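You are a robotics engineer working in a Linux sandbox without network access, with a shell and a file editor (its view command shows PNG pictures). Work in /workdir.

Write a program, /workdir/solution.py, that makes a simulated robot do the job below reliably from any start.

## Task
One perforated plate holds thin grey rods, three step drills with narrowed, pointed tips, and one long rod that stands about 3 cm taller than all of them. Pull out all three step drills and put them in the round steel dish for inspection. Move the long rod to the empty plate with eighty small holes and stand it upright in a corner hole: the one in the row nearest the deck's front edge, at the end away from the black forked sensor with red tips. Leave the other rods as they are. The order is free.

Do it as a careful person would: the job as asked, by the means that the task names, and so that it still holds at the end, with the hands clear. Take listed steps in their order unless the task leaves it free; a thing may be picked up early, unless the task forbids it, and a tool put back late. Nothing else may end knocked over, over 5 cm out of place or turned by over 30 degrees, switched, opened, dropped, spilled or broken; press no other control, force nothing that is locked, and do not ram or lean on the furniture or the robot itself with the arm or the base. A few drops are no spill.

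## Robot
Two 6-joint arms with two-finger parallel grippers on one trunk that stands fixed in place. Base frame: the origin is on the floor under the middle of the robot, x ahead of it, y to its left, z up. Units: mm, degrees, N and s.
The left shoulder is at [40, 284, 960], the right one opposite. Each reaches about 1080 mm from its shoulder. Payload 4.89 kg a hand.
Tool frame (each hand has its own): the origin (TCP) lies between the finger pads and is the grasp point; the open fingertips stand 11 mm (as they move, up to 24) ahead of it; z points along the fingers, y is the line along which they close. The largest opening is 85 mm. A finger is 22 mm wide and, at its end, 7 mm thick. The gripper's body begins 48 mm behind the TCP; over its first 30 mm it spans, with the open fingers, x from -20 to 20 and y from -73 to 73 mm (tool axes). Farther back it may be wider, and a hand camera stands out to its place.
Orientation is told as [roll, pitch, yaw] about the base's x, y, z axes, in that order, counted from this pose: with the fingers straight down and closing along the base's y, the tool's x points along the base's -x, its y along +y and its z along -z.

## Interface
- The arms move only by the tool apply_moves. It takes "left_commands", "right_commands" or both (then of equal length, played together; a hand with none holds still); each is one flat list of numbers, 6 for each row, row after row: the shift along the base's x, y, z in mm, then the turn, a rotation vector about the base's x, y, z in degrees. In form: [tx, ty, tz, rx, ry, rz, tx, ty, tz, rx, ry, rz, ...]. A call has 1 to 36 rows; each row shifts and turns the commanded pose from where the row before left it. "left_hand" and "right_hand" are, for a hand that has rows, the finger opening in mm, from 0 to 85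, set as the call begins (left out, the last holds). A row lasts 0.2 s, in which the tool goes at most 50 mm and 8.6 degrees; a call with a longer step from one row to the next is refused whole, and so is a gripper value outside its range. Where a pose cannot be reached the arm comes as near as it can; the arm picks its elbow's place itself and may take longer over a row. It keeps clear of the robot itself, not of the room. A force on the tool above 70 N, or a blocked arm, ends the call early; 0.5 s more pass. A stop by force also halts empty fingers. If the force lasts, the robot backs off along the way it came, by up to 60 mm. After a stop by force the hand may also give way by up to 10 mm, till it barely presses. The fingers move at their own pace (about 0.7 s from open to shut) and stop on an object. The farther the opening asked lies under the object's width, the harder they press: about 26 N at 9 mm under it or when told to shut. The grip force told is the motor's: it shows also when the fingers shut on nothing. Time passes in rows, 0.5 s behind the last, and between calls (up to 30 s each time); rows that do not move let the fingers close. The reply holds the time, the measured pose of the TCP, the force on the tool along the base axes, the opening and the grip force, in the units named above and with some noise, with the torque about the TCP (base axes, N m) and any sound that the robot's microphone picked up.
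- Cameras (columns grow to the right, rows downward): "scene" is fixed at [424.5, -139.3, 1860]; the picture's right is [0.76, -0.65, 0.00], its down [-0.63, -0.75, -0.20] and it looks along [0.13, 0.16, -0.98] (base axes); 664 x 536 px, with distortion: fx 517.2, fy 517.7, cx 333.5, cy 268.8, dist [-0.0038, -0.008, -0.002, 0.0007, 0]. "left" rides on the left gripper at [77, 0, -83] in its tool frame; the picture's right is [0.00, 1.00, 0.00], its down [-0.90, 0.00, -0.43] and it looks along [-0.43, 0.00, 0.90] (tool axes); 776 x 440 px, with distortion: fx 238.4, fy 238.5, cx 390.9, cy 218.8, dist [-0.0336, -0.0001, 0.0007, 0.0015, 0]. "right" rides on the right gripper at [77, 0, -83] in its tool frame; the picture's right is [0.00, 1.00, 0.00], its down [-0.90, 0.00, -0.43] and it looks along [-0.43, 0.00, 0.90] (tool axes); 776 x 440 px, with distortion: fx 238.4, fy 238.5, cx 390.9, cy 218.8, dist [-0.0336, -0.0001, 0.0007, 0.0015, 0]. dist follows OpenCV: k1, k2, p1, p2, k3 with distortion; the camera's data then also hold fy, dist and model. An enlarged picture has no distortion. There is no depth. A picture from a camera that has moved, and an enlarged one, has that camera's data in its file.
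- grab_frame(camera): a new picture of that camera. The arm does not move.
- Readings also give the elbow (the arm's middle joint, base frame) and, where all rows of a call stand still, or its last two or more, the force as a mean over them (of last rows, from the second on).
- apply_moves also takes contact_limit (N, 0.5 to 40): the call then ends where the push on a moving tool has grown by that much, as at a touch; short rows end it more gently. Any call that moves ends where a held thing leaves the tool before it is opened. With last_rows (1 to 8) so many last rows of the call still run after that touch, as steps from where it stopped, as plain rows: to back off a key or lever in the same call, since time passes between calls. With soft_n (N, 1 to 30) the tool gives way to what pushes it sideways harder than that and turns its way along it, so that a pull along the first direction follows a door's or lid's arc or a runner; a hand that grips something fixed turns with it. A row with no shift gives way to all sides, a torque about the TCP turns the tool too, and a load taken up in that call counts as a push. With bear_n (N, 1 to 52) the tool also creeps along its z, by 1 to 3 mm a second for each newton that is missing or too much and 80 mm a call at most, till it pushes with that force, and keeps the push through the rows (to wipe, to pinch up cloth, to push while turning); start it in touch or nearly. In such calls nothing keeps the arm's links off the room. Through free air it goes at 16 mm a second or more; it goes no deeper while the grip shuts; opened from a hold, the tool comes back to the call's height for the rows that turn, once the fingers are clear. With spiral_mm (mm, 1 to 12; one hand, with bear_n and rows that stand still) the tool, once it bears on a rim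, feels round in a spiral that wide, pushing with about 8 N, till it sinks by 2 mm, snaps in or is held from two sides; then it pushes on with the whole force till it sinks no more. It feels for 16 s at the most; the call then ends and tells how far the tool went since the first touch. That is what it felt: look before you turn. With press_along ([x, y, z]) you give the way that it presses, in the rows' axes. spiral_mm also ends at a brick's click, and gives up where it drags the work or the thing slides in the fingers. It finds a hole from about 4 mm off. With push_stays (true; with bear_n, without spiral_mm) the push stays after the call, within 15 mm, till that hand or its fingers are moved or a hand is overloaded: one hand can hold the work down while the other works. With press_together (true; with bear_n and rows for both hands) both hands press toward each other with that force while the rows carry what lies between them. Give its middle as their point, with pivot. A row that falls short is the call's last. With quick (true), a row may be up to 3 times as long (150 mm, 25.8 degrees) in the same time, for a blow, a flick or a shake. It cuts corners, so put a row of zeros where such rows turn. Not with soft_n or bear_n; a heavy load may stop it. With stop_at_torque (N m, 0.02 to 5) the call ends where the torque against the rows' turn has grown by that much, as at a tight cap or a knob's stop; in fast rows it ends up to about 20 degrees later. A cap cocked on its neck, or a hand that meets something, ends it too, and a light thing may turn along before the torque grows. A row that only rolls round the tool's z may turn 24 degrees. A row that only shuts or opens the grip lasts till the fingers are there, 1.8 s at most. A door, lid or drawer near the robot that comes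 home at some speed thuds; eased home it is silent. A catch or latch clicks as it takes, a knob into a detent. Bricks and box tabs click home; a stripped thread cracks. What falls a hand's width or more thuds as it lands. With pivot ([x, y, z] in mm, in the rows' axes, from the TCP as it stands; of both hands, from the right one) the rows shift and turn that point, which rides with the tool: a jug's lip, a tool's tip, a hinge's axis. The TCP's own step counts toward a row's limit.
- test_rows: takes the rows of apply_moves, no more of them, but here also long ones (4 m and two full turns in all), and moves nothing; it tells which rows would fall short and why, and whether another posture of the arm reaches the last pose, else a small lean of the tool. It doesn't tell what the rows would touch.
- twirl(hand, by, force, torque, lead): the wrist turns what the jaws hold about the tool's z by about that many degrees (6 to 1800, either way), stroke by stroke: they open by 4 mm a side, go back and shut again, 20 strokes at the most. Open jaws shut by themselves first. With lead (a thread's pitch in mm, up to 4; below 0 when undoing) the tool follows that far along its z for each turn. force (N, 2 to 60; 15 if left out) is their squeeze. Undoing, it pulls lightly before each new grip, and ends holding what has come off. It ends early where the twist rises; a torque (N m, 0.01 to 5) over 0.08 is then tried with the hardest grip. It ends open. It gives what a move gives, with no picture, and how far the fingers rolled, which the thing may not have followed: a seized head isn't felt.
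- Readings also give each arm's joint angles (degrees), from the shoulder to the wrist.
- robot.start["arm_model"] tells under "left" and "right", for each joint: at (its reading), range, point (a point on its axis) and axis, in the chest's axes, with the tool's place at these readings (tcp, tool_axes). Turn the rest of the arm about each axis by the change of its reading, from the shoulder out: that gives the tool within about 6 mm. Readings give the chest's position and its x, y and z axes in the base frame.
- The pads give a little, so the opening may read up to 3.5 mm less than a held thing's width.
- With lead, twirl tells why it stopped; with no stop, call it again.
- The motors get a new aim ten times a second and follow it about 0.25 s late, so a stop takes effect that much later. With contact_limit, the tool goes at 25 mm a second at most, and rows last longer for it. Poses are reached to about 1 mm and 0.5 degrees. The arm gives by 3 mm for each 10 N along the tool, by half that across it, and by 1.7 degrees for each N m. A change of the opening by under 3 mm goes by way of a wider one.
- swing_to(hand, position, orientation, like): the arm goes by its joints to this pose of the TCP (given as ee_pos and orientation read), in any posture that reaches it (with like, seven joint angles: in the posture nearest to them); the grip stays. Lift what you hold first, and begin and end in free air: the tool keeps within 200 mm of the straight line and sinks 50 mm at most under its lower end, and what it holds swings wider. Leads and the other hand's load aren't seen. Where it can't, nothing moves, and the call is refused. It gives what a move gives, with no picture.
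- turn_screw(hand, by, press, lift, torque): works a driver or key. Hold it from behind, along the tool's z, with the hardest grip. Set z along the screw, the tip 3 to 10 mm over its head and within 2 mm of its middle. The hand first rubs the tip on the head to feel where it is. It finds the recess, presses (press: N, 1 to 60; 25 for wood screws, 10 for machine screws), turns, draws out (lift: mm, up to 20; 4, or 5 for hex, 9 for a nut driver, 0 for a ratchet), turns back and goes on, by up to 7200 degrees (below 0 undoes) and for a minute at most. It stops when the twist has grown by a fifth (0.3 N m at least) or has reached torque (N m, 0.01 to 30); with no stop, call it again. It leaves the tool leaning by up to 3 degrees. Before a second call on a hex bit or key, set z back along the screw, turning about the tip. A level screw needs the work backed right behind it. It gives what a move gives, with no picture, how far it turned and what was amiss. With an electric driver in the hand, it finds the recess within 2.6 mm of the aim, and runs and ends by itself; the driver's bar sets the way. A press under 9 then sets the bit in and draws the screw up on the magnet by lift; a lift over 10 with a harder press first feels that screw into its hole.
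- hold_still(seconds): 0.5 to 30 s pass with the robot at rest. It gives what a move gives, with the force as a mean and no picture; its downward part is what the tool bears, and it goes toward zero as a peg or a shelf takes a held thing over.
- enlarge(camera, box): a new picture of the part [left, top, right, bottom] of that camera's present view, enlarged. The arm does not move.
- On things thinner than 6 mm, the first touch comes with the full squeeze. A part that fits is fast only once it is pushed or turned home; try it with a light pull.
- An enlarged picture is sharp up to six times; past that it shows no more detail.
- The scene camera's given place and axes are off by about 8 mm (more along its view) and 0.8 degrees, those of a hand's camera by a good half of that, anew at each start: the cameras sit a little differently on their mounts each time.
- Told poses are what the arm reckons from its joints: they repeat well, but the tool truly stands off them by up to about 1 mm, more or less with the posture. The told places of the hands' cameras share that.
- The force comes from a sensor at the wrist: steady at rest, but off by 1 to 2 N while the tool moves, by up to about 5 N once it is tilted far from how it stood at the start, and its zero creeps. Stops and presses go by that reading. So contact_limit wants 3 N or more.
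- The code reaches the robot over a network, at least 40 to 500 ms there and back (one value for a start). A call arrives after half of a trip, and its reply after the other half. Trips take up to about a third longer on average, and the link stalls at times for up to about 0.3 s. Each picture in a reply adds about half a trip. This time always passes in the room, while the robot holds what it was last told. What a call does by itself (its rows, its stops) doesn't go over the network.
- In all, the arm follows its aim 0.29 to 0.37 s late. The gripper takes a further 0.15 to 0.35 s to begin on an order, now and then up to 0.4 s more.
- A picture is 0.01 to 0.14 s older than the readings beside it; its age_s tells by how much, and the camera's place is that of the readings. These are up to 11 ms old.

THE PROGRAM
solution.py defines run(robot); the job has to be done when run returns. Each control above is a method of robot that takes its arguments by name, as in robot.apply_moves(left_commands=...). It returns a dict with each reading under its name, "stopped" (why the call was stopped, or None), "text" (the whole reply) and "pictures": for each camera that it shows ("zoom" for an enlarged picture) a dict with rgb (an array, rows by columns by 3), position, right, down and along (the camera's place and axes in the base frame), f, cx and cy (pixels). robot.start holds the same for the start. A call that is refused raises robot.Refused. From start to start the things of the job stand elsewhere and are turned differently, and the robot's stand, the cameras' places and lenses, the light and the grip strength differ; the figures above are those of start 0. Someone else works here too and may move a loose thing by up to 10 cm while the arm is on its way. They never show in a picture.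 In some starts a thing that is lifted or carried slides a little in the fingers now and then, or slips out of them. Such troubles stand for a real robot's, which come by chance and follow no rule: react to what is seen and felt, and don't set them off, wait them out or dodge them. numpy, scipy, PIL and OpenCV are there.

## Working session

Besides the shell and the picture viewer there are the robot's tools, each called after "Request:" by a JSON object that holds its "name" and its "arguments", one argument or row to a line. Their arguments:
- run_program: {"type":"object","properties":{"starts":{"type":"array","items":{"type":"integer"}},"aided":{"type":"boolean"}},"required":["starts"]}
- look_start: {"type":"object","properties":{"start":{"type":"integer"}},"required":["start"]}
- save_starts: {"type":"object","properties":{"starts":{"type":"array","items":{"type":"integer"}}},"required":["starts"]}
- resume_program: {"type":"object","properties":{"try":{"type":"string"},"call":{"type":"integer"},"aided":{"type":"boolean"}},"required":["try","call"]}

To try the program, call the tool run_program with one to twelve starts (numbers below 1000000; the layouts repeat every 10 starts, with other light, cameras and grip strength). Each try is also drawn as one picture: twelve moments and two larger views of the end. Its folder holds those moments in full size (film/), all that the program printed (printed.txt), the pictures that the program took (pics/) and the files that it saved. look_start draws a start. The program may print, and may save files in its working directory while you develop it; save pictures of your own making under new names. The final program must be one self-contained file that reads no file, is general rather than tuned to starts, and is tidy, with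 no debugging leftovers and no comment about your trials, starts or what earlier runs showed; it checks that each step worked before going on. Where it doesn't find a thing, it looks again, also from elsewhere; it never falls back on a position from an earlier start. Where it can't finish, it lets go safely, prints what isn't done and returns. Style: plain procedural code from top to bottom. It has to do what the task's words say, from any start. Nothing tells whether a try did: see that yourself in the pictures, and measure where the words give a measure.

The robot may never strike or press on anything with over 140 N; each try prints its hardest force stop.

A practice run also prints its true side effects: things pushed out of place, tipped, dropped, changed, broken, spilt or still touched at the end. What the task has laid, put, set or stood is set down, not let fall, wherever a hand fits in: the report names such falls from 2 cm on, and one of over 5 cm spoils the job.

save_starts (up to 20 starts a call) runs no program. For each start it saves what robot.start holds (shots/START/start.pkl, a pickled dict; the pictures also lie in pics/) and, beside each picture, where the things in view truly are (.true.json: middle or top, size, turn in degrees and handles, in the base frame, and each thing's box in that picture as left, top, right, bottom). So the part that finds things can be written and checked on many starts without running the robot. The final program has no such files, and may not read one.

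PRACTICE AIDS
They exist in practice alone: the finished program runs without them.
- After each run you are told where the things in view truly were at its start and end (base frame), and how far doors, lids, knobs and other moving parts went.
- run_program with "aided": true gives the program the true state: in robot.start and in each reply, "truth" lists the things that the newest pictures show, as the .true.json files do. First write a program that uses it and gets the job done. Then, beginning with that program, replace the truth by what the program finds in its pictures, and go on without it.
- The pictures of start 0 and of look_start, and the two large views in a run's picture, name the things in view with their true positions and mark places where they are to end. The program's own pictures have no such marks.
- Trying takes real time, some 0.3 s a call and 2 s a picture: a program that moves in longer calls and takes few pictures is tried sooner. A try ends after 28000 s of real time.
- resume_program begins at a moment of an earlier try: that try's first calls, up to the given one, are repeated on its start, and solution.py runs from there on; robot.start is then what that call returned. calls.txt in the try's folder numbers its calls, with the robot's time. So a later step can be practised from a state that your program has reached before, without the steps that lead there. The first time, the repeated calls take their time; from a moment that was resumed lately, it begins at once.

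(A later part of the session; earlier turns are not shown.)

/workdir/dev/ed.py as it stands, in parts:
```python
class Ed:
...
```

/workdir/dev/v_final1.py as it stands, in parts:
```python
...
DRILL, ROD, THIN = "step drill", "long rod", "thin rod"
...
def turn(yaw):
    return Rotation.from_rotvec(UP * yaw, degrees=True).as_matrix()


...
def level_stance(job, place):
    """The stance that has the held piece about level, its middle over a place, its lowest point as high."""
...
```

```bash
cd /workdir/dev; cat build.sh; cat wrap.py; cat ev.sh; cat ed.py; ls ../runs | tail -20
```

```text
#!/bin/bash
cd /workdir/dev; cat main.py "$@" > ../solution.py; cd /tmp && python - <<'P'
import runpy,dis,builtins,types
g=runpy.run_path('/workdir/solution.py')
def walk(c):
    for i in dis.get_instructions(c):
        if i.opname=='LOAD_GLOBAL' and i.argval not in g and not hasattr(builtins,i.argval): print('UNDEFINED',i.argval,c.co_name)
    for k in c.co_consts:
        if isinstance(k,types.CodeType): walk(k)
walk(compile(open('/workdir/solution.py').read(),'s','exec')); print('loads')
P

# ======================= dev only
import builtins, pickle, time, traceback, copy
np.set_printoptions(precision=1, suppress=True, linewidth=200, legacy='1.25')
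_f = open('log.txt', 'w'); _P = []; _J = []
def _log(*a): builtins.print(*a, file=_f, flush=True)
def print(*a): builtins.print(*a); _log('PRINT', *a)
_N = {'step drill': DRILL, 'long carbide rod': ROD}
def _truth(job): return [t for t in job.now.get('truth', []) if t['name'] in _N]
def _near(job):
    p, R = pose_of(job.now); T = _truth(job)
    if not T: return ''
    t = min(T, key=lambda t: np.linalg.norm(p - t['centre']))
    return f"{t['name'][:4]} {(t['centre'] - p) @ R} tilt {t['tilt']}" if np.linalg.norm(p - t['centre']) < 130 else ''
def _slim(p): return SimpleNamespace(**{**vars(p), 'rgb': p.rgb.astype(np.uint8), 'grey': None})
def _state(job): return copy.deepcopy({k: v for k, v in vars(job).items() if k not in ('robot', 'now', 'near', 'far', 'wide')})
def _hook(name, after=None, enter=False):
    f = globals()[name]
    def g(*a, **k):
        t = time.process_time()
        if enter: _log('>>', name); _J[:] = [a[0]]; _S.append(name)
        try: r = f(*a, **k)
        finally:
            if enter: _S.pop()
        try:
            if after: after(r, *a, **k)
        except Exception as e: _log('LOGERR', name, repr(e))
        if time.process_time() - t > 3 and not enter: _log('   cpu', name, round(time.process_time() - t, 1))
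        return r
    g.__name__ = name; globals()[name] = g
_S = []
def _played(r, job, hand, rows, **o):
    n = job.now
    _log('  ', hand[0], n['t'], len(rows), stance_of(job, hand), 'gap', n['left_finger_gap'], o or '', (r or '')[:110], n.get('heard', ''), _near(job))
def _looked(r, job, camera, target=None, radius=None):
    _P.append(dict(tag='/'.join(_S), camera=camera, zoom=target is not None, pic=_slim(r), now={k: v for k, v in job.now.items() if k != 'pictures'}, job=_state(job)))
def _measured(r, job):
    p, R = pose_of(job.now)
    _log('MEASURED', job.held.middle, 'slant', round(slant_of(job.held), 1), 'tilt', round(np.degrees(np.arccos(-(R @ job.held.axis)[2])), 1), 'true', _near(job))
def _pieces(r, job, *a):
    T = _truth(job) or [t for t in job.robot.start.get('truth', []) if t['name'] in _N]
    _log('FOUND', 'D', job.empty, 'C', job.full, 'dish', job.dish, 'mounts', job.mounts['left'], job.mounts['right'], 'thin', len(job.staying))
    for p in job.pieces: _log('FOUND  ', p.kind, p.middle, 10 * p.axis, *[(t['centre'], t['tilt'], t.get('yaw', t.get('turn'))) for t in sorted(T, key=lambda t: np.linalg.norm(p.middle - t['centre']))[:1]])
_hook('play', _played); _hook('look', _looked); _hook('measure_held', _measured, True); _hook('survey', _pieces, True); _hook('search', _pieces, True)
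for _n in ('pick', 'put_in_dish', 'stand_rod', 'lay_aside', 'read_empty_plate'): _hook(_n, None, True)
_hook('check_dish', lambda r, job: _log('COVER', round(job.cover, 2), job.to_do), True)
_hook('find_dish', lambda r, job: _log('DISH', r, job.dish, [t['centre'] for t in job.now.get('truth', []) if t['name'] == 'weighing dish']))
_hook('plan_grip', lambda r, job: _log('PLAN', r and (r.piece.kind, round(r.merit, 1), r.stance, r.gap, r.held.middle, round(slant_of(r.held)))))
_hook('best_bar', lambda r, *a: _log('   bar', round(r[0], 2), r[1], 10 * r[2]))
_hook('fit_fallen', lambda r, job, v, k: _log('FALLEN', r and (r.kind, round(evidence(v, r), 2), r.middle, 10 * r.axis)))
for _n in ('spot_plate', 'spot_dish', 'standing_pieces', 'fit_held', 'travel'): _hook(_n)
_run = run
def run(robot):
    try: _run(robot)
    except Exception: _log('CRASH', traceback.format_exc()); raise
    finally: pickle.dump(_P, open('log.pkl', 'wb'))
#!/bin/bash
grep -E "INJECT|PRINT|FALLEN|COVER|FOUND  |PLAN|lay_aside$|CRASH" /workdir/runs/$1/log.txt | grep -vE "\-0. -10.\]|PLAN.*\[ ?95[0-9]" | sed -E "s/array|step |long |put_in_dish: the|out of the fingers|PRINT //g; s/[',]//g" | /workdir/dev/sh.sh
class Ed:
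    def __init__(s,p='/workdir/dev/main.py'): s.p=p; s.t=open(p).read()
    def __enter__(s): return s
    def __call__(s,a,b):
        assert s.t.count(a)==1,(s.t.count(a),a)
        s.t=s.t.replace(a,b)
    def between(s,a,b,new):
        i=s.t.index(a); j=s.t.index(b,i); s.t=s.t[:i]+new+s.t[j:]
    def __exit__(s,e,*a):
        if e is None: open(s.p,'w').write(s.t)
009_start109
010_start110
010_start113
010_start118
010_start119
011_start4
012_start113
012_start116
012_start118
012_start119
013_start200
013_start201
013_start202
013_start203
013_start204
013_start205
013_start206
013_start207
013_start208
013_start209
```

```bash
cd /workdir/dev; ./build.sh wrap.py
```

```text
loads
```

Request:
{"name": "run_program", "arguments": {
  "starts": [203],
  "aided": true
}}

```text
start 203: the program ran to its end; ended at 522 s after 261 calls; force stops 0; side effects: none; picture: runs/014_start203/film.png
truly, at the start (base frame, mm): step drill middle [958.0, -79.0, 906.0], turned 10.0 degrees; weighing dish middle [384.0, 21.0, 820.0], turned 70.0 degrees; step drill middle [959.0, -10.0, 906.0], turned -90.0 degrees; step drill middle [958.0, -27.0, 906.0], turned -40.0 degrees; long carbide rod middle [958.0, -44.0, 924.0], turned -90.0 degrees; plate D row 1 hole 10 top [614.0, -72.0, 865.0], turned -89.0 degrees; green start button middle [536.0, -385.0, 850.0], slid to -0.0 (shut 0.0, open 4.0); black stop button middle [536.0, -435.0, 850.0], slid to -0.0 (shut 0.0, open 4.0); console emergency stop middle [519.0, -600.0, 935.0], slid to 0.0 (shut 0.0, open 8.0); blue count clear button middle [536.0, -485.0, 850.0], slid to -0.0 (shut 0.0, open 4.0); thin carbide rod middle [838.0, 78.0, 907.0], turned -90.0 degrees; eighty-hole perforated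 plate middle [674.0, 6.0, 876.0], turned -89.0 degrees; thin carbide rod middle [838.0, 61.0, 907.0], turned -53.0 degrees; thin carbide rod middle [856.0, 78.0, 907.0], turned -90.0 degrees; cell light switch middle [531.0, -556.0, 852.0], turned to 90.0 degrees (shut 0.0, open 90.0); thin carbide rod middle [838.0, 44.0, 907.0], turned -16.0 degrees
truly, at the end (base frame, mm): step drill middle [383.0, 30.0, 823.0], turned -91.0 degrees; weighing dish middle [383.0, 19.0, 820.0], turned 70.0 degrees; step drill middle [382.0, 22.0, 816.0], turned 93.0 degrees; step drill middle [382.0, 12.0, 821.0], turned -110.0 degrees; long carbide rod middle [614.0, -73.0, 924.0], turned -80.0 degrees; plate D row 1 hole 10 top [614.0, -72.0, 865.0], turned -89.0 degrees; console emergency stop middle [519.0, -600.0, 935.0], slid to 0.0 (shut 0.0, open 8.0); eighty-hole perforated plate middle [674.0, 6.0, 876.0], turned -89.0 degrees; cell light switch middle [531.0, -556.0, 852.0], turned to 90.0 degrees (shut 0.0, open 90.0); blue count clear button middle [536.0, -485.0, 850.0], slid to -0.0 (shut 0.0, open 4.0); main switch middle [531.0, -631.0, 852.0], turned to 90.0 degrees (shut 0.0, open 90.0); black stop button middle [536.0, -435.0, 850.0], slid to -0.0 (shut 0.0, open 4.0); green start button middle [536.0, -385.0, 850.0], slid to -0.0 (shut 0.0, open 4.0); jaws drawer middle [452.0, 235.0, 687.0], slid to 0.0 (shut 0.0, open 420.0); thin carbide rod middle [837.0, 9.0, 907.0], turned 58.0 degrees; thin carbide rod middle [837.0, 27.0, 907.0], turned 21.0 degrees
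truly, parts that move: green start button slides from 0 (shut) to 4 (open) mm: -0 at the start, -0 to -0 on the way, -0 at the end; black stop button slides from 0 (shut) to 4 (open) mm: -0 at the start, -0 to -0 on the way, -0 at the end; console emergency stop slides from 0 (shut) to 8 (open) mm: 0 at the start, 0 to 0 on the way, 0 at the end; blue count clear button slides from 0 (shut) to 4 (open) mm: -0 at the start, -0 to -0 on the way, -0 at the end; cell light switch turns from 0 (shut) to 90 (open) degrees: 90 at the start, 90 to 90 on the way, 90 at the end; main switch turns from 0 (shut) to 90 (open) degrees: 90 at the start, 90 to 90 on the way, 90 at the end; jaws drawer slides from 0 (shut) to 420 (open) mm: 0 at the start, 0 to 0 on the way, 0 at the end; collets drawer slides from 0 (shut) to 420 (open) mm: 0 at the start, 0 to 0 on the way, 0 at the end
put_in_dish: the step drill did not go into the dish
put_in_dish: the step drill did not go into the dish
put_in_dish: the step drill did not go into the dish
put_in_dish: the step drill did not go into the dish
Done: the three step drills lie in the dish and the long rod stands in its hole.
```

```bash
cd /workdir/dev; cp v_final1.py ../solution.py; grep -nE ">> put_in_dish|MEASURED|DISH|contact_limit': 4|PRINT|COVER|lay_aside" ../runs/014_start203/log.txt | cut -c1-230 | head -70
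```

```text
32:>> put_in_dish
39:MEASURED [-9.1  0.  20.2] slant 70.0 tilt 90.1 true step [-8.7 -0.4 20.1] tilt 90
41:DISH True [382.3  20.6 798.8] [[384.0, 21.0, 820.0]]
43:   l 99.0 23 [ 367.2   20.5  831.9 -179.9  -20. ] gap 10.8 {'contact_limit': 4} stopped in row 20 (left hand): the force on the tool changed by as much as was asked; the commanded pose now l  step [-9.4 -0.6 20.3] tilt 90
48:DISH True [382.3  20.6 798.8] [[383.0, 21.0, 820.0]]
49:COVER 0.24 ['long rod', 'step drill', 'step drill']
59:>> put_in_dish
66:MEASURED [-8.4  0.  20.2] slant 70.0 tilt 90.1 true step [-8.2 -0.4 20. ] tilt 90
68:DISH True [381.3  20.6 798.8] [[383.0, 21.0, 820.0]]
70:   l 151.1 23 [ 367.4   15.8  847.1 -180.   -20.1] gap 10.8 {'contact_limit': 4} stopped in row 14 (left hand): the force on the tool changed by as much as was asked; the commanded pose now l  step [-8.2 -0.8 20.1] tilt 90
75:DISH True [382.3  20.6 798.8] [[383.0, 20.0, 820.0]]
76:COVER 0.39 ['long rod', 'step drill']
91:MEASURED [-10.5   0.   12.5] slant 64.0 tilt 1.2 true long [-7.8  0.5 12.6] tilt 1
93:   l 192.0 24 [610.1 -67.2 961.8 -49.7  64.3] gap 10.8 {'contact_limit': 4} stopped in row 17 (left hand): the force on the tool changed by as much as was asked; the commanded pose now l  long [-8.2  0.  12.4] tilt 0
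110:>> put_in_dish
117:MEASURED [-8.4  0.  16.7] slant 65.0 tilt 89.8 true step [-8.6 -0.1 16.5] tilt 90
119:DISH True [381.3  20.6 798.8] [[383.0, 20.0, 820.0]]
121:   l 255.9 24 [ 366.9   26.   853.8 -180.   -25.2] gap 10.8 {'contact_limit': 4} stopped in row 9 (left hand): the force on the tool changed by as much as was asked; the commanded pose now li  step [-8.6  0.1 17.1] tilt 90
124:   l 261.0 24 [ 360.7   25.5  854.7 -180.   -25.3] gap 10.8 {'contact_limit': 4} stopped in row 9 (left hand): the force on the tool changed by as much as was asked; the commanded pose now li  step [-7.9 -0.5 16.7] tilt 90
127:   l 266.1 23 [ 372.8   25.8  853.3 -179.9  -25. ] gap 10.8 {'contact_limit': 4} stopped in row 9 (left hand): the force on the tool changed by as much as was asked; the commanded pose now li  step [-9.  -0.8 16.7] tilt 90
130:   l 271.0 23 [ 354.4   25.3  855.8 -179.9  -25.2] gap 10.8 {'contact_limit': 4} stopped in row 8 (left hand): the force on the tool changed by as much as was asked; the commanded pose now li  step [-8.2 -0.3 16.9] tilt 90
133:   l 276.0 24 [ 378.6   25.2  857.7 -180.3  -25.3] gap 10.8 {'contact_limit': 4} stopped in row 8 (left hand): the force on the tool changed by as much as was asked; the commanded pose now li  step [-8.  -0.1 16.7] tilt 90
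135:PRINT put_in_dish: the step drill did not go into the dish
137:>> put_in_dish
143:MEASURED [-9.1  0.  16.7] slant 64.0 tilt 89.3 true step [-9.1 -0.7 16.9] tilt 90
145:DISH True [381.3  20.6 798.8] [[383.0, 20.0, 820.0]]
147:   l 294.3 24 [ 366.9   26.3  853.4 -179.9  -24.7] gap 10.8 {'contact_limit': 4} stopped in row 10 (left hand): the force on the tool changed by as much as was asked; the commanded pose now l  step [-9.  -0.3 16.7] tilt 90
150:   l 299.4 23 [ 359.7   25.2  856.  -180.   -25.3] gap 10.8 {'contact_limit': 4} stopped in row 8 (left hand): the force on the tool changed by as much as was asked; the commanded pose now li  step [-8.7 -0.2 17.4] tilt 90
153:   l 304.6 23 [ 372.1   25.9  852.8 -179.9  -24.7] gap 10.8 {'contact_limit': 4} stopped in row 10 (left hand): the force on the tool changed by as much as was asked; the commanded pose now l  step [-8.6 -0.9 16.9] tilt 89
156:   l 309.6 23 [ 354.2   25.6  855.8 -180.   -24.9] gap 10.8 {'contact_limit': 4} stopped in row 8 (left hand): the force on the tool changed by as much as was asked; the commanded pose now li  step [-8.5 -0.6 16.9] tilt 90
159:   l 314.6 24 [ 377.6   24.9  857.5 -180.   -25.3] gap 10.8 {'contact_limit': 4} stopped in row 9 (left hand): the force on the tool changed by as much as was asked; the commanded pose now li  step [-9.  0. 17.] tilt 90
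161:PRINT put_in_dish: the step drill did not go into the dish
163:>> put_in_dish
169:MEASURED [-9.1  0.  17.4] slant 65.0 tilt 90.2 true step [-8.5 -0.5 16.8] tilt 90
171:DISH True [381.3  20.6 798.8] [[383.0, 20.0, 820.0]]
173:   l 332.5 23 [ 365.9   25.9  853.3 -180.   -24.9] gap 10.8 {'contact_limit': 4} stopped in row 9 (left hand): the force on the tool changed by as much as was asked; the commanded pose now li  step [-8.9  0.1 16.6] tilt 90
176:   l 337.7 24 [ 359.6   25.1  855.6 -180.   -24.8] gap 10.8 {'contact_limit': 4} stopped in row 9 (left hand): the force on the tool changed by as much as was asked; the commanded pose now li  step [-9.1 -0.1 17. ] tilt 90
179:   l 342.8 23 [ 371.5   26.1  852.6 -180.   -25.4] gap 10.8 {'contact_limit': 4} stopped in row 9 (left hand): the force on the tool changed by as much as was asked; the commanded pose now li  step [-8.1 -0.1 16.7] tilt 90
182:   l 347.7 23 [ 352.9   26.1  855.6 -179.9  -24.8] gap 10.8 {'contact_limit': 4} stopped in row 8 (left hand): the force on the tool changed by as much as was asked; the commanded pose now li  step [-8.8 -1.1 16.9] tilt 90
185:   l 352.8 24 [ 378.1   25.6  857.2 -179.8  -25.6] gap 10.8 {'contact_limit': 4} stopped in row 9 (left hand): the force on the tool changed by as much as was asked; the commanded pose now li  step [-8.6 -0.6 16.5] tilt 91
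187:PRINT put_in_dish: the step drill did not go into the dish
189:>> put_in_dish
195:MEASURED [-8.4  0.  16.7] slant 65.0 tilt 90.3 true step [-8.1  0.1 17.1] tilt 90
197:DISH True [382.3  19.6 798.8] [[383.0, 20.0, 820.0]]
199:   l 370.6 24 [ 367.5   25.   853.  -179.9  -25.3] gap 10.8 {'contact_limit': 4} stopped in row 10 (left hand): the force on the tool changed by as much as was asked; the commanded pose now l  step [-8.  0. 17.] tilt 90
202:   l 375.7 23 [ 362.2   24.7  853.5 -179.9  -25.2] gap 10.8 {'contact_limit': 4} stopped in row 9 (left hand): the force on the tool changed by as much as was asked; the commanded pose now li  step [-8.5 -0.7 16.7] tilt 90
205:   l 380.9 23 [ 373.3   25.3  852.5 -179.9  -25.2] gap 10.8 {'contact_limit': 4} stopped in row 10 (left hand): the force on the tool changed by as much as was asked; the commanded pose now l  step [-8.4 -0.3 16.7] tilt 90
208:   l 385.9 23 [ 356.1   24.3  855.5 -180.   -24.8] gap 10.8 {'contact_limit': 4} stopped in row 9 (left hand): the force on the tool changed by as much as was asked; the commanded pose now li  step [-8.7 -0.3 16.7] tilt 89
211:   l 390.9 23 [ 380.2   24.1  857.9 -179.9  -25.6] gap 10.8 {'contact_limit': 4} stopped in row 8 (left hand): the force on the tool changed by as much as was asked; the commanded pose now li  step [-8.2 -0.1 17.1] tilt 90
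213:PRINT put_in_dish: the step drill did not go into the dish
215:>> lay_aside
217:   l 403.4 25 [ 621.6  295.6  826.4 -180.1  -25.1] gap 10.8 {'contact_limit': 4} stopped in row 23 (left hand): the force on the tool changed by as much as was asked; the commanded pose now l  step [-9.1 -0.6 16.9] tilt 90
231:DISH True [382.3  19.6 798.8] [[383.0, 20.0, 820.0]]
232:COVER 0.4 ['step drill']
266:>> put_in_dish
272:MEASURED [ 2.8  0.  18.8] slant 89.8 tilt 87.1 true step [ 3.2 -0.6 19. ] tilt 87
274:DISH True [382.3  19.6 798.8] [[383.0, 20.0, 820.0]]
276:   l 512.4 24 [ 385.7   24.7  849.9 -180.    -0.2] gap 10.8 {'contact_limit': 4} stopped in row 14 (left hand): the force on the tool changed by as much as was asked; the commanded pose now l  step [ 2.8  0.3 18.9] tilt 90
281:DISH True [382.3  19.6 798.8] [[383.0, 19.0, 820.0]]
282:COVER 0.56 []
284:PRINT Done: the three step drills lie in the dish and the long rod stands in its hole.
```

```bash
cd /workdir/dev; python - <<'P'
from ed import Ed
with Ed() as r:
    r('''    # Each drill comes down a little to its own side; one that meets the rim is tried further along.
    berth = (-5, 5, 0)[job.to_do.count(DRILL) - 1]
    for along in (0, 6, -6, 12, -12):
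        floor = level_stance(job, job.dish + turn(over_dish[3]) @ [along, berth, 0])
''','''    # The drills come down side by side; where the rim or a drill is in the way, other spots are tried.
    berth = (-10, 10, 0)[job.to_do.count(DRILL) - 1]
    for aside, along in product((berth, -berth / 2), (0, 5, -5, 10, -10)):
        floor = level_stance(job, job.dish + turn(over_dish[3]) @ [along, aside, 0])
''')
P
./build.sh wrap.py
```

```text
loads
```

Request:
{"name": "run_program", "arguments": {
  "starts": [203,110,207],
  "aided": true
}}

```text
start 203: the program ran to its end; ended at 261 s after 119 calls; force stops 0; side effects: none; picture: runs/015_start203/film.png
truly, at the start (base frame, mm): step drill middle [958.0, -79.0, 906.0], turned 10.0 degrees; weighing dish middle [384.0, 21.0, 820.0], turned 70.0 degrees; step drill middle [959.0, -10.0, 906.0], turned -90.0 degrees; step drill middle [958.0, -27.0, 906.0], turned -40.0 degrees; long carbide rod middle [958.0, -44.0, 924.0], turned -90.0 degrees; plate D row 1 hole 10 top [614.0, -72.0, 865.0], turned -89.0 degrees; green start button middle [536.0, -385.0, 850.0], slid to -0.0 (shut 0.0, open 4.0); black stop button middle [536.0, -435.0, 850.0], slid to -0.0 (shut 0.0, open 4.0); console emergency stop middle [519.0, -600.0, 935.0], slid to 0.0 (shut 0.0, open 8.0); blue count clear button middle [536.0, -485.0, 850.0], slid to -0.0 (shut 0.0, open 4.0); thin carbide rod middle [838.0, 78.0, 907.0], turned -90.0 degrees; eighty-hole perforated plate middle [674.0, 6.0, 876.0], turned -89.0 degrees; thin carbide rod middle [838.0, 61.0, 907.0], turned -53.0 degrees; thin carbide rod middle [856.0, 78.0, 907.0], turned -90.0 degrees; cell light switch middle [531.0, -556.0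, 852.0], turned to 90.0 degrees (shut 0.0, open 90.0); thin carbide rod middle [838.0, 44.0, 907.0], turned -16.0 degrees
truly, at the end (base frame, mm): step drill middle [382.0, 27.0, 821.0], turned -88.0 degrees; weighing dish middle [384.0, 18.0, 820.0], turned 72.0 degrees; step drill middle [383.0, 17.0, 816.0], turned 89.0 degrees; step drill middle [383.0, 8.0, 823.0], turned -94.0 degrees; long carbide rod middle [615.0, -73.0, 924.0], turned -80.0 degrees; plate D row 1 hole 10 top [614.0, -72.0, 865.0], turned -89.0 degrees; console emergency stop middle [519.0, -600.0, 935.0], slid to 0.0 (shut 0.0, open 8.0); eighty-hole perforated plate middle [674.0, 6.0, 876.0], turned -89.0 degrees; cell light switch middle [531.0, -556.0, 852.0], turned to 90.0 degrees (shut 0.0, open 90.0); blue count clear button middle [536.0, -485.0, 850.0], slid to -0.0 (shut 0.0, open 4.0); main switch middle [531.0, -631.0, 852.0], turned to 90.0 degrees (shut 0.0, open 90.0); black stop button middle [536.0, -435.0, 850.0], slid to -0.0 (shut 0.0, open 4.0); green start button middle [536.0, -385.0, 850.0], slid to -0.0 (shut 0.0, open 4.0); jaws drawer middle [452.0, 235.0, 687.0], slid to 0.0 (shut 0.0, open 420.0); thin carbide rod middle [837.0, 9.0, 907.0], turned 58.0 degrees; thin carbide rod middle [838.0, 27.0, 907.0], turned 21.0 degrees
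truly, parts that move: green start button slides from 0 (shut) to 4 (open) mm: -0 at the start, -0 to -0 on the way, -0 at the end; black stop button slides from 0 (shut) to 4 (open) mm: -0 at the start, -0 to -0 on the way, -0 at the end; console emergency stop slides from 0 (shut) to 8 (open) mm: 0 at the start, 0 to 0 on the way, 0 at the end; blue count clear button slides from 0 (shut) to 4 (open) mm: -0 at the start, -0 to -0 on the way, -0 at the end; cell light switch turns from 0 (shut) to 90 (open) degrees: 90 at the start, 90 to 90 on the way, 90 at the end; main switch turns from 0 (shut) to 90 (open) degrees: 90 at the start, 90 to 90 on the way, 90 at the end; jaws drawer slides from 0 (shut) to 420 (open) mm: 0 at the start, 0 to 0 on the way, 0 at the end; collets drawer slides from 0 (shut) to 420 (open) mm: 0 at the start, 0 to 0 on the way, 0 at the end
Done: the three step drills lie in the dish and the long rod stands in its hole.

start 110: the program ran to its end; ended at 270 s after 120 calls; force stops 0; side effects: none; picture: runs/015_start110/film.png
truly, at the start (base frame, mm): step drill middle [958.0, -79.0, 906.0], turned 10.0 degrees; weighing dish middle [420.0, -121.0, 820.0], turned 38.0 degrees; step drill middle [959.0, -10.0, 906.0], turned -90.0 degrees; step drill middle [958.0, -27.0, 906.0], turned -40.0 degrees; long carbide rod middle [958.0, -44.0, 924.0], turned -90.0 degrees; plate D row 1 hole 10 top [614.0, -72.0, 865.0], turned -89.0 degrees; green start button middle [536.0, -385.0, 850.0], slid to -0.0 (shut 0.0, open 4.0); black stop button middle [536.0, -435.0, 850.0], slid to -0.0 (shut 0.0, open 4.0); blue count clear button middle [536.0, -485.0, 850.0], slid to -0.0 (shut 0.0, open 4.0);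 console emergency stop middle [519.0, -600.0, 935.0], slid to 0.0 (shut 0.0, open 8.0); eighty-hole perforated plate middle [674.0, 6.0, 876.0], turned -89.0 degrees; cell light switch middle [531.0, -556.0, 852.0], turned to 90.0 degrees (shut 0.0, open 90.0); thin carbide rod middle [838.0, 78.0, 907.0], turned -90.0 degrees; thin carbide rod middle [838.0, 61.0, 907.0], turned -53.0 degrees; thin carbide rod middle [838.0, 44.0, 907.0], turned -16.0 degrees; main switch middle [531.0, -631.0, 852.0], turned to 90.0 degrees (shut 0.0, open 90.0)
truly, at the end (base frame, mm): step drill middle [417.0, -112.0, 824.0], turned -84.0 degrees; weighing dish middle [420.0, -123.0, 820.0], turned 39.0 degrees; step drill middle [419.0, -120.0, 817.0], turned -89.0 degrees; step drill middle [418.0, -131.0, 817.0], turned -94.0 degrees; long carbide rod middle [615.0, -72.0, 924.0], turned -81.0 degrees; plate D row 1 hole 10 top [614.0, -72.0, 865.0], turned -89.0 degrees; console emergency stop middle [519.0, -600.0, 935.0], slid to 0.0 (shut 0.0, open 8.0); eighty-hole perforated plate middle [674.0, 6.0, 876.0], turned -89.0 degrees; green start button middle [536.0, -385.0, 850.0], slid to -0.0 (shut 0.0, open 4.0); cell light switch middle [531.0, -556.0, 852.0], turned to 90.0 degrees (shut 0.0, open 90.0); blue count clear button middle [536.0, -485.0, 850.0], slid to -0.0 (shut 0.0, open 4.0); main switch middle [531.0, -631.0, 852.0], turned to 90.0 degrees (shut 0.0, open 90.0); black stop button middle [536.0, -435.0, 850.0], slid to -0.0 (shut 0.0, open 4.0); thin carbide rod middle [836.0, -77.0, 907.0], turned -117.0 degrees; thin carbide rod middle [836.0, -59.0, 907.0], turned -154.0 degrees; thin carbide rod middle [836.0, -42.0, 907.0], turned 169.0 degrees
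truly, parts that move: green start button slides from 0 (shut) to 4 (open) mm: -0 at the start, -0 to -0 on the way, -0 at the end; black stop button slides from 0 (shut) to 4 (open) mm: -0 at the start, -0 to -0 on the way, -0 at the end; blue count clear button slides from 0 (shut) to 4 (open) mm: -0 at the start, -0 to -0 on the way, -0 at the end; console emergency stop slides from 0 (shut) to 8 (open) mm: 0 at the start, 0 to 0 on the way, 0 at the end; cell light switch turns from 0 (shut) to 90 (open) degrees: 90 at the start, 90 to 90 on the way, 90 at the end; main switch turns from 0 (shut) to 90 (open) degrees: 90 at the start, 90 to 90 on the way, 90 at the end; jaws drawer slides from 0 (shut) to 420 (open) mm: 0 at the start, 0 to 0 on the way, 0 at the end
Done: the three step drills lie in the dish and the long rod stands in its hole.

start 207: the program ran to its end; ended at 244 s after 119 calls; force stops 0; side effects: none; picture: runs/015_start207/film.png
truly, at the start (base frame, mm): step drill middle [958.0, -79.0, 906.0], turned 10.0 degrees; weighing dish middle [463.0, 22.0, 820.0], turned 36.0 degrees; step drill middle [959.0, -10.0, 906.0], turned -90.0 degrees; step drill middle [958.0, -27.0, 906.0], turned -40.0 degrees; long carbide rod middle [958.0, -44.0, 924.0], turned -90.0 degrees; plate D row 1 hole 10 top [614.0, -72.0, 865.0], turned -89.0 degrees; green start button middle [536.0, -385.0, 850.0], slid to -0.0 (shut 0.0, open 4.0); black stop button middle [536.0, -435.0, 850.0], slid to -0.0 (shut 0.0, open 4.0); blue count clear button middle [536.0, -485.0, 850.0], slid to -0.0 (shut 0.0, open 4.0); eighty-hole perforated plate middle [674.0, 6.0, 876.0], turned -89.0 degrees; thin carbide rod middle [836.0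, -76.0, 907.0], turned -117.0 degrees; console emergency stop middle [519.0, -600.0, 935.0], slid to 0.0 (shut 0.0, open 8.0); thin carbide rod middle [836.0, -59.0, 907.0], turned -154.0 degrees; thin carbide rod middle [836.0, -42.0, 907.0], turned 169.0 degrees; cell light switch middle [531.0, -556.0, 852.0], turned to 90.0 degrees (shut 0.0, open 90.0); thin carbide rod middle [837.0, -25.0, 907.0], turned 132.0 degrees
truly, at the end (base frame, mm): step drill middle [459.0, 27.0, 823.0], turned -85.0 degrees; weighing dish middle [461.0, 17.0, 820.0], turned 39.0 degrees; step drill middle [461.0, 19.0, 816.0], turned -86.0 degrees; step drill middle [459.0, 7.0, 818.0], turned -97.0 degrees; long carbide rod middle [615.0, -73.0, 924.0], turned -81.0 degrees; plate D row 1 hole 10 top [614.0, -72.0, 865.0], turned -89.0 degrees; eighty-hole perforated plate middle [674.0, 6.0, 876.0], turned -89.0 degrees; console emergency stop middle [519.0, -600.0, 935.0], slid to 0.0 (shut 0.0, open 8.0); cell light switch middle [531.0, -556.0, 852.0], turned to 90.0 degrees (shut 0.0, open 90.0); blue count clear button middle [536.0, -485.0, 850.0], slid to -0.0 (shut 0.0, open 4.0); black stop button middle [536.0, -435.0, 850.0], slid to -0.0 (shut 0.0, open 4.0); thin carbide rod middle [837.0, 9.0, 907.0], turned 58.0 degrees; thin carbide rod middle [838.0, 27.0, 907.0], turned 21.0 degrees; thin carbide rod middle [837.0, -8.0, 907.0], turned 95.0 degrees; thin carbide rod middle [838.0, 44.0, 907.0], turned -16.0 degrees; thin carbide rod middle [837.0, -25.0, 907.0], turned 132.0 degrees
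truly, parts that move: green start button slides from 0 (shut) to 4 (open) mm: -0 at the start, -0 to -0 on the way, -0 at the end; black stop button slides from 0 (shut) to 4 (open) mm: -0 at the start, -0 to -0 on the way, -0 at the end; blue count clear button slides from 0 (shut) to 4 (open) mm: -0 at the start, -0 to -0 on the way, -0 at the end; console emergency stop slides from 0 (shut) to 8 (open) mm: 0 at the start, 0 to 0 on the way, 0 at the end; cell light switch turns from 0 (shut) to 90 (open) degrees: 90 at the start, 90 to 90 on the way, 90 at the end; main switch turns from 0 (shut) to 90 (open) degrees: 90 at the start, 90 to 90 on the way, 90 at the end; jaws drawer slides from 0 (shut) to 420 (open) mm: 0 at the start, 0 to 0 on the way, 0 at the end
Done: the three step drills lie in the dish and the long rod stands in its hole.
```

```bash
cd /workdir/dev; cp v_final1.py ../solution.py; for s in 203 110 207; do echo $s; grep -E "MEASURED|contact_limit': 4|PRINT|COVER" ../runs/015_start$s/log.txt | sed -E 's/\{.*pose now l[a-z]*//' | cut -c1-160; done
```

```text
203
MEASURED [-7.7  0.  20.9] slant 70.0 tilt 90.3 true step [-7.9 -0.3 20.4] tilt 90
   l 99.5 24 [ 369.4   20.4  832.2 -180.1  -20. ] gap 10.8   step [-8.2 -0.4 20.2] tilt 90
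COVER 0.23 ['long rod', 'step drill', 'step drill']
MEASURED [-7.7  0.  20.9] slant 70.0 tilt 89.9 true step [-8.  -0.1 20.9] tilt 90
   l 150.5 23 [ 368.4   10.2  847.7 -180.2  -19.9] gap 10.8   step [-8.  -0.1 20.7] tilt 90
COVER 0.39 ['long rod', 'step drill']
MEASURED [-9.1  0.  12.5] slant 65.0 tilt 0.5 true long [-6.6 -0.  11.2] tilt 0
   l 193.1 24 [609.4 -66.7 935.1 -50.   65.3] gap 10.8 {'contact_limit': 4}   long [-6.8  0.6 11.7] tilt 0
MEASURED [-8.4  0.  16.7] slant 65.0 tilt 90.5 true step [-8.1  0.  15.8] tilt 91
   l 252.0 23 [ 368.8   30.5  847.5 -180.   -24.8] gap 10.8   step [-8.1 -0.5 16.4] tilt 90
COVER 0.59 []
PRINT Done: the three step drills lie in the dish and the long rod stands in its hole.
110
MEASURED [-7.   0.  19.5] slant 70.0 tilt 90.3 true step [-8.5 -0.3 20.5] tilt 90
   l 101.3 24 [ 404.5 -120.3  833.3 -179.9  -19.8] gap 10.7   step [-8.1  0.2 20.2] tilt 90
COVER 0.25 ['long rod', 'step drill', 'step drill']
MEASURED [-7.7  0.  18.8] slant 70.0 tilt 90.3 true step [-9.1  0.1 19.9] tilt 90
   l 153.1 24 [ 403.7 -130.4  848.3 -180.   -20. ] gap 10.7   step [-9.1 -0.6 19.6] tilt 90
COVER 0.42 ['long rod', 'step drill']
MEASURED [-6.3  0.  11.1] slant 65.0 tilt 0.1 true long [-5.5  0.4 11.5] tilt 0
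   l 194.0 24 [608.7 -66.  959.  -49.9  65.2] gap 10.7   long [-5.4  0.4 12.2] tilt 1
MEASURED [-7.7  0.  17.4] slant 59.0 tilt 84.1 true step [-7.6 -0.3 18.7] tilt 85
   l 260.1 24 [ 402.7 -111.2  848.2 -180.   -25. ] gap 10.7   step [-7.4  0.2 18. ] tilt 85
COVER 0.58 []
PRINT Done: the three step drills lie in the dish and the long rod stands in its hole.
207
MEASURED [-9.1  0.  19.5] slant 70.0 tilt 89.8 true step [-8.4  0.2 20.1] tilt 90
   l 91.5 24 [ 446.8   21.4  831.8 -180.   -20.2] gap 10.8   step [-8.8  0.6 20.1] tilt 90
COVER 0.23 ['long rod', 'step drill', 'step drill']
MEASURED [-9.8  0.  19.5] slant 70.0 tilt 90.1 true step [-8.6 -0.1 19.3] tilt 90
   l 139.5 24 [ 443.7   11.1  848.1 -180.1  -20. ] gap 10.8   step [-9.2 -0.1 19.4] tilt 90
COVER 0.43 ['long rod', 'step drill']
MEASURED [-8.4  0.  13.2] slant 65.0 tilt 0.2 true long [-7.3 -0.3 12.1] tilt 1
   l 179.5 24 [608.9 -66.4 935.9 -49.9  65.2] gap 10.8 {'contact_limit': 4}   long [-7.6 -0.3 11.9] tilt 1
MEASURED [-8.4  0.  18.8] slant 60.0 tilt 85.0 true step [-7.3 -0.1 18.4] tilt 85
   l 235.2 23 [ 445.1   30.2  848.3 -179.6  -25.2] gap 10.8   step [-7.8 -0.3 18.4] tilt 85
COVER 0.61 []
PRINT Done: the three step drills lie in the dish and the long rod stands in its hole.
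```

```bash
cd /workdir/dev; ./build.sh; cp main.py v_final2.py; cmp ../solution.py v_final2.py && diff v_final1.py v_final2.py; awk 'length>110' ../solution.py | wc -l; grep -nE "truth|open\(|pickle|dev only" ../solution.py
```

```text
loads
952,955c952,955
<     # Each drill comes down a little to its own side; one that meets the rim is tried further along.
<     berth = (-5, 5, 0)[job.to_do.count(DRILL) - 1]
<     for along in (0, 6, -6, 12, -12):
<         floor = level_stance(job, job.dish + turn(over_dish[3]) @ [along, berth, 0])
---
>     # The drills come down side by side; where the rim or a drill is in the way, other spots are tried.
>     berth = (-10, 10, 0)[job.to_do.count(DRILL) - 1]
>     for aside, along in product((berth, -berth / 2), (0, 5, -5, 10, -10)):
>         floor = level_stance(job, job.dish + turn(over_dish[3]) @ [along, aside, 0])
0
```

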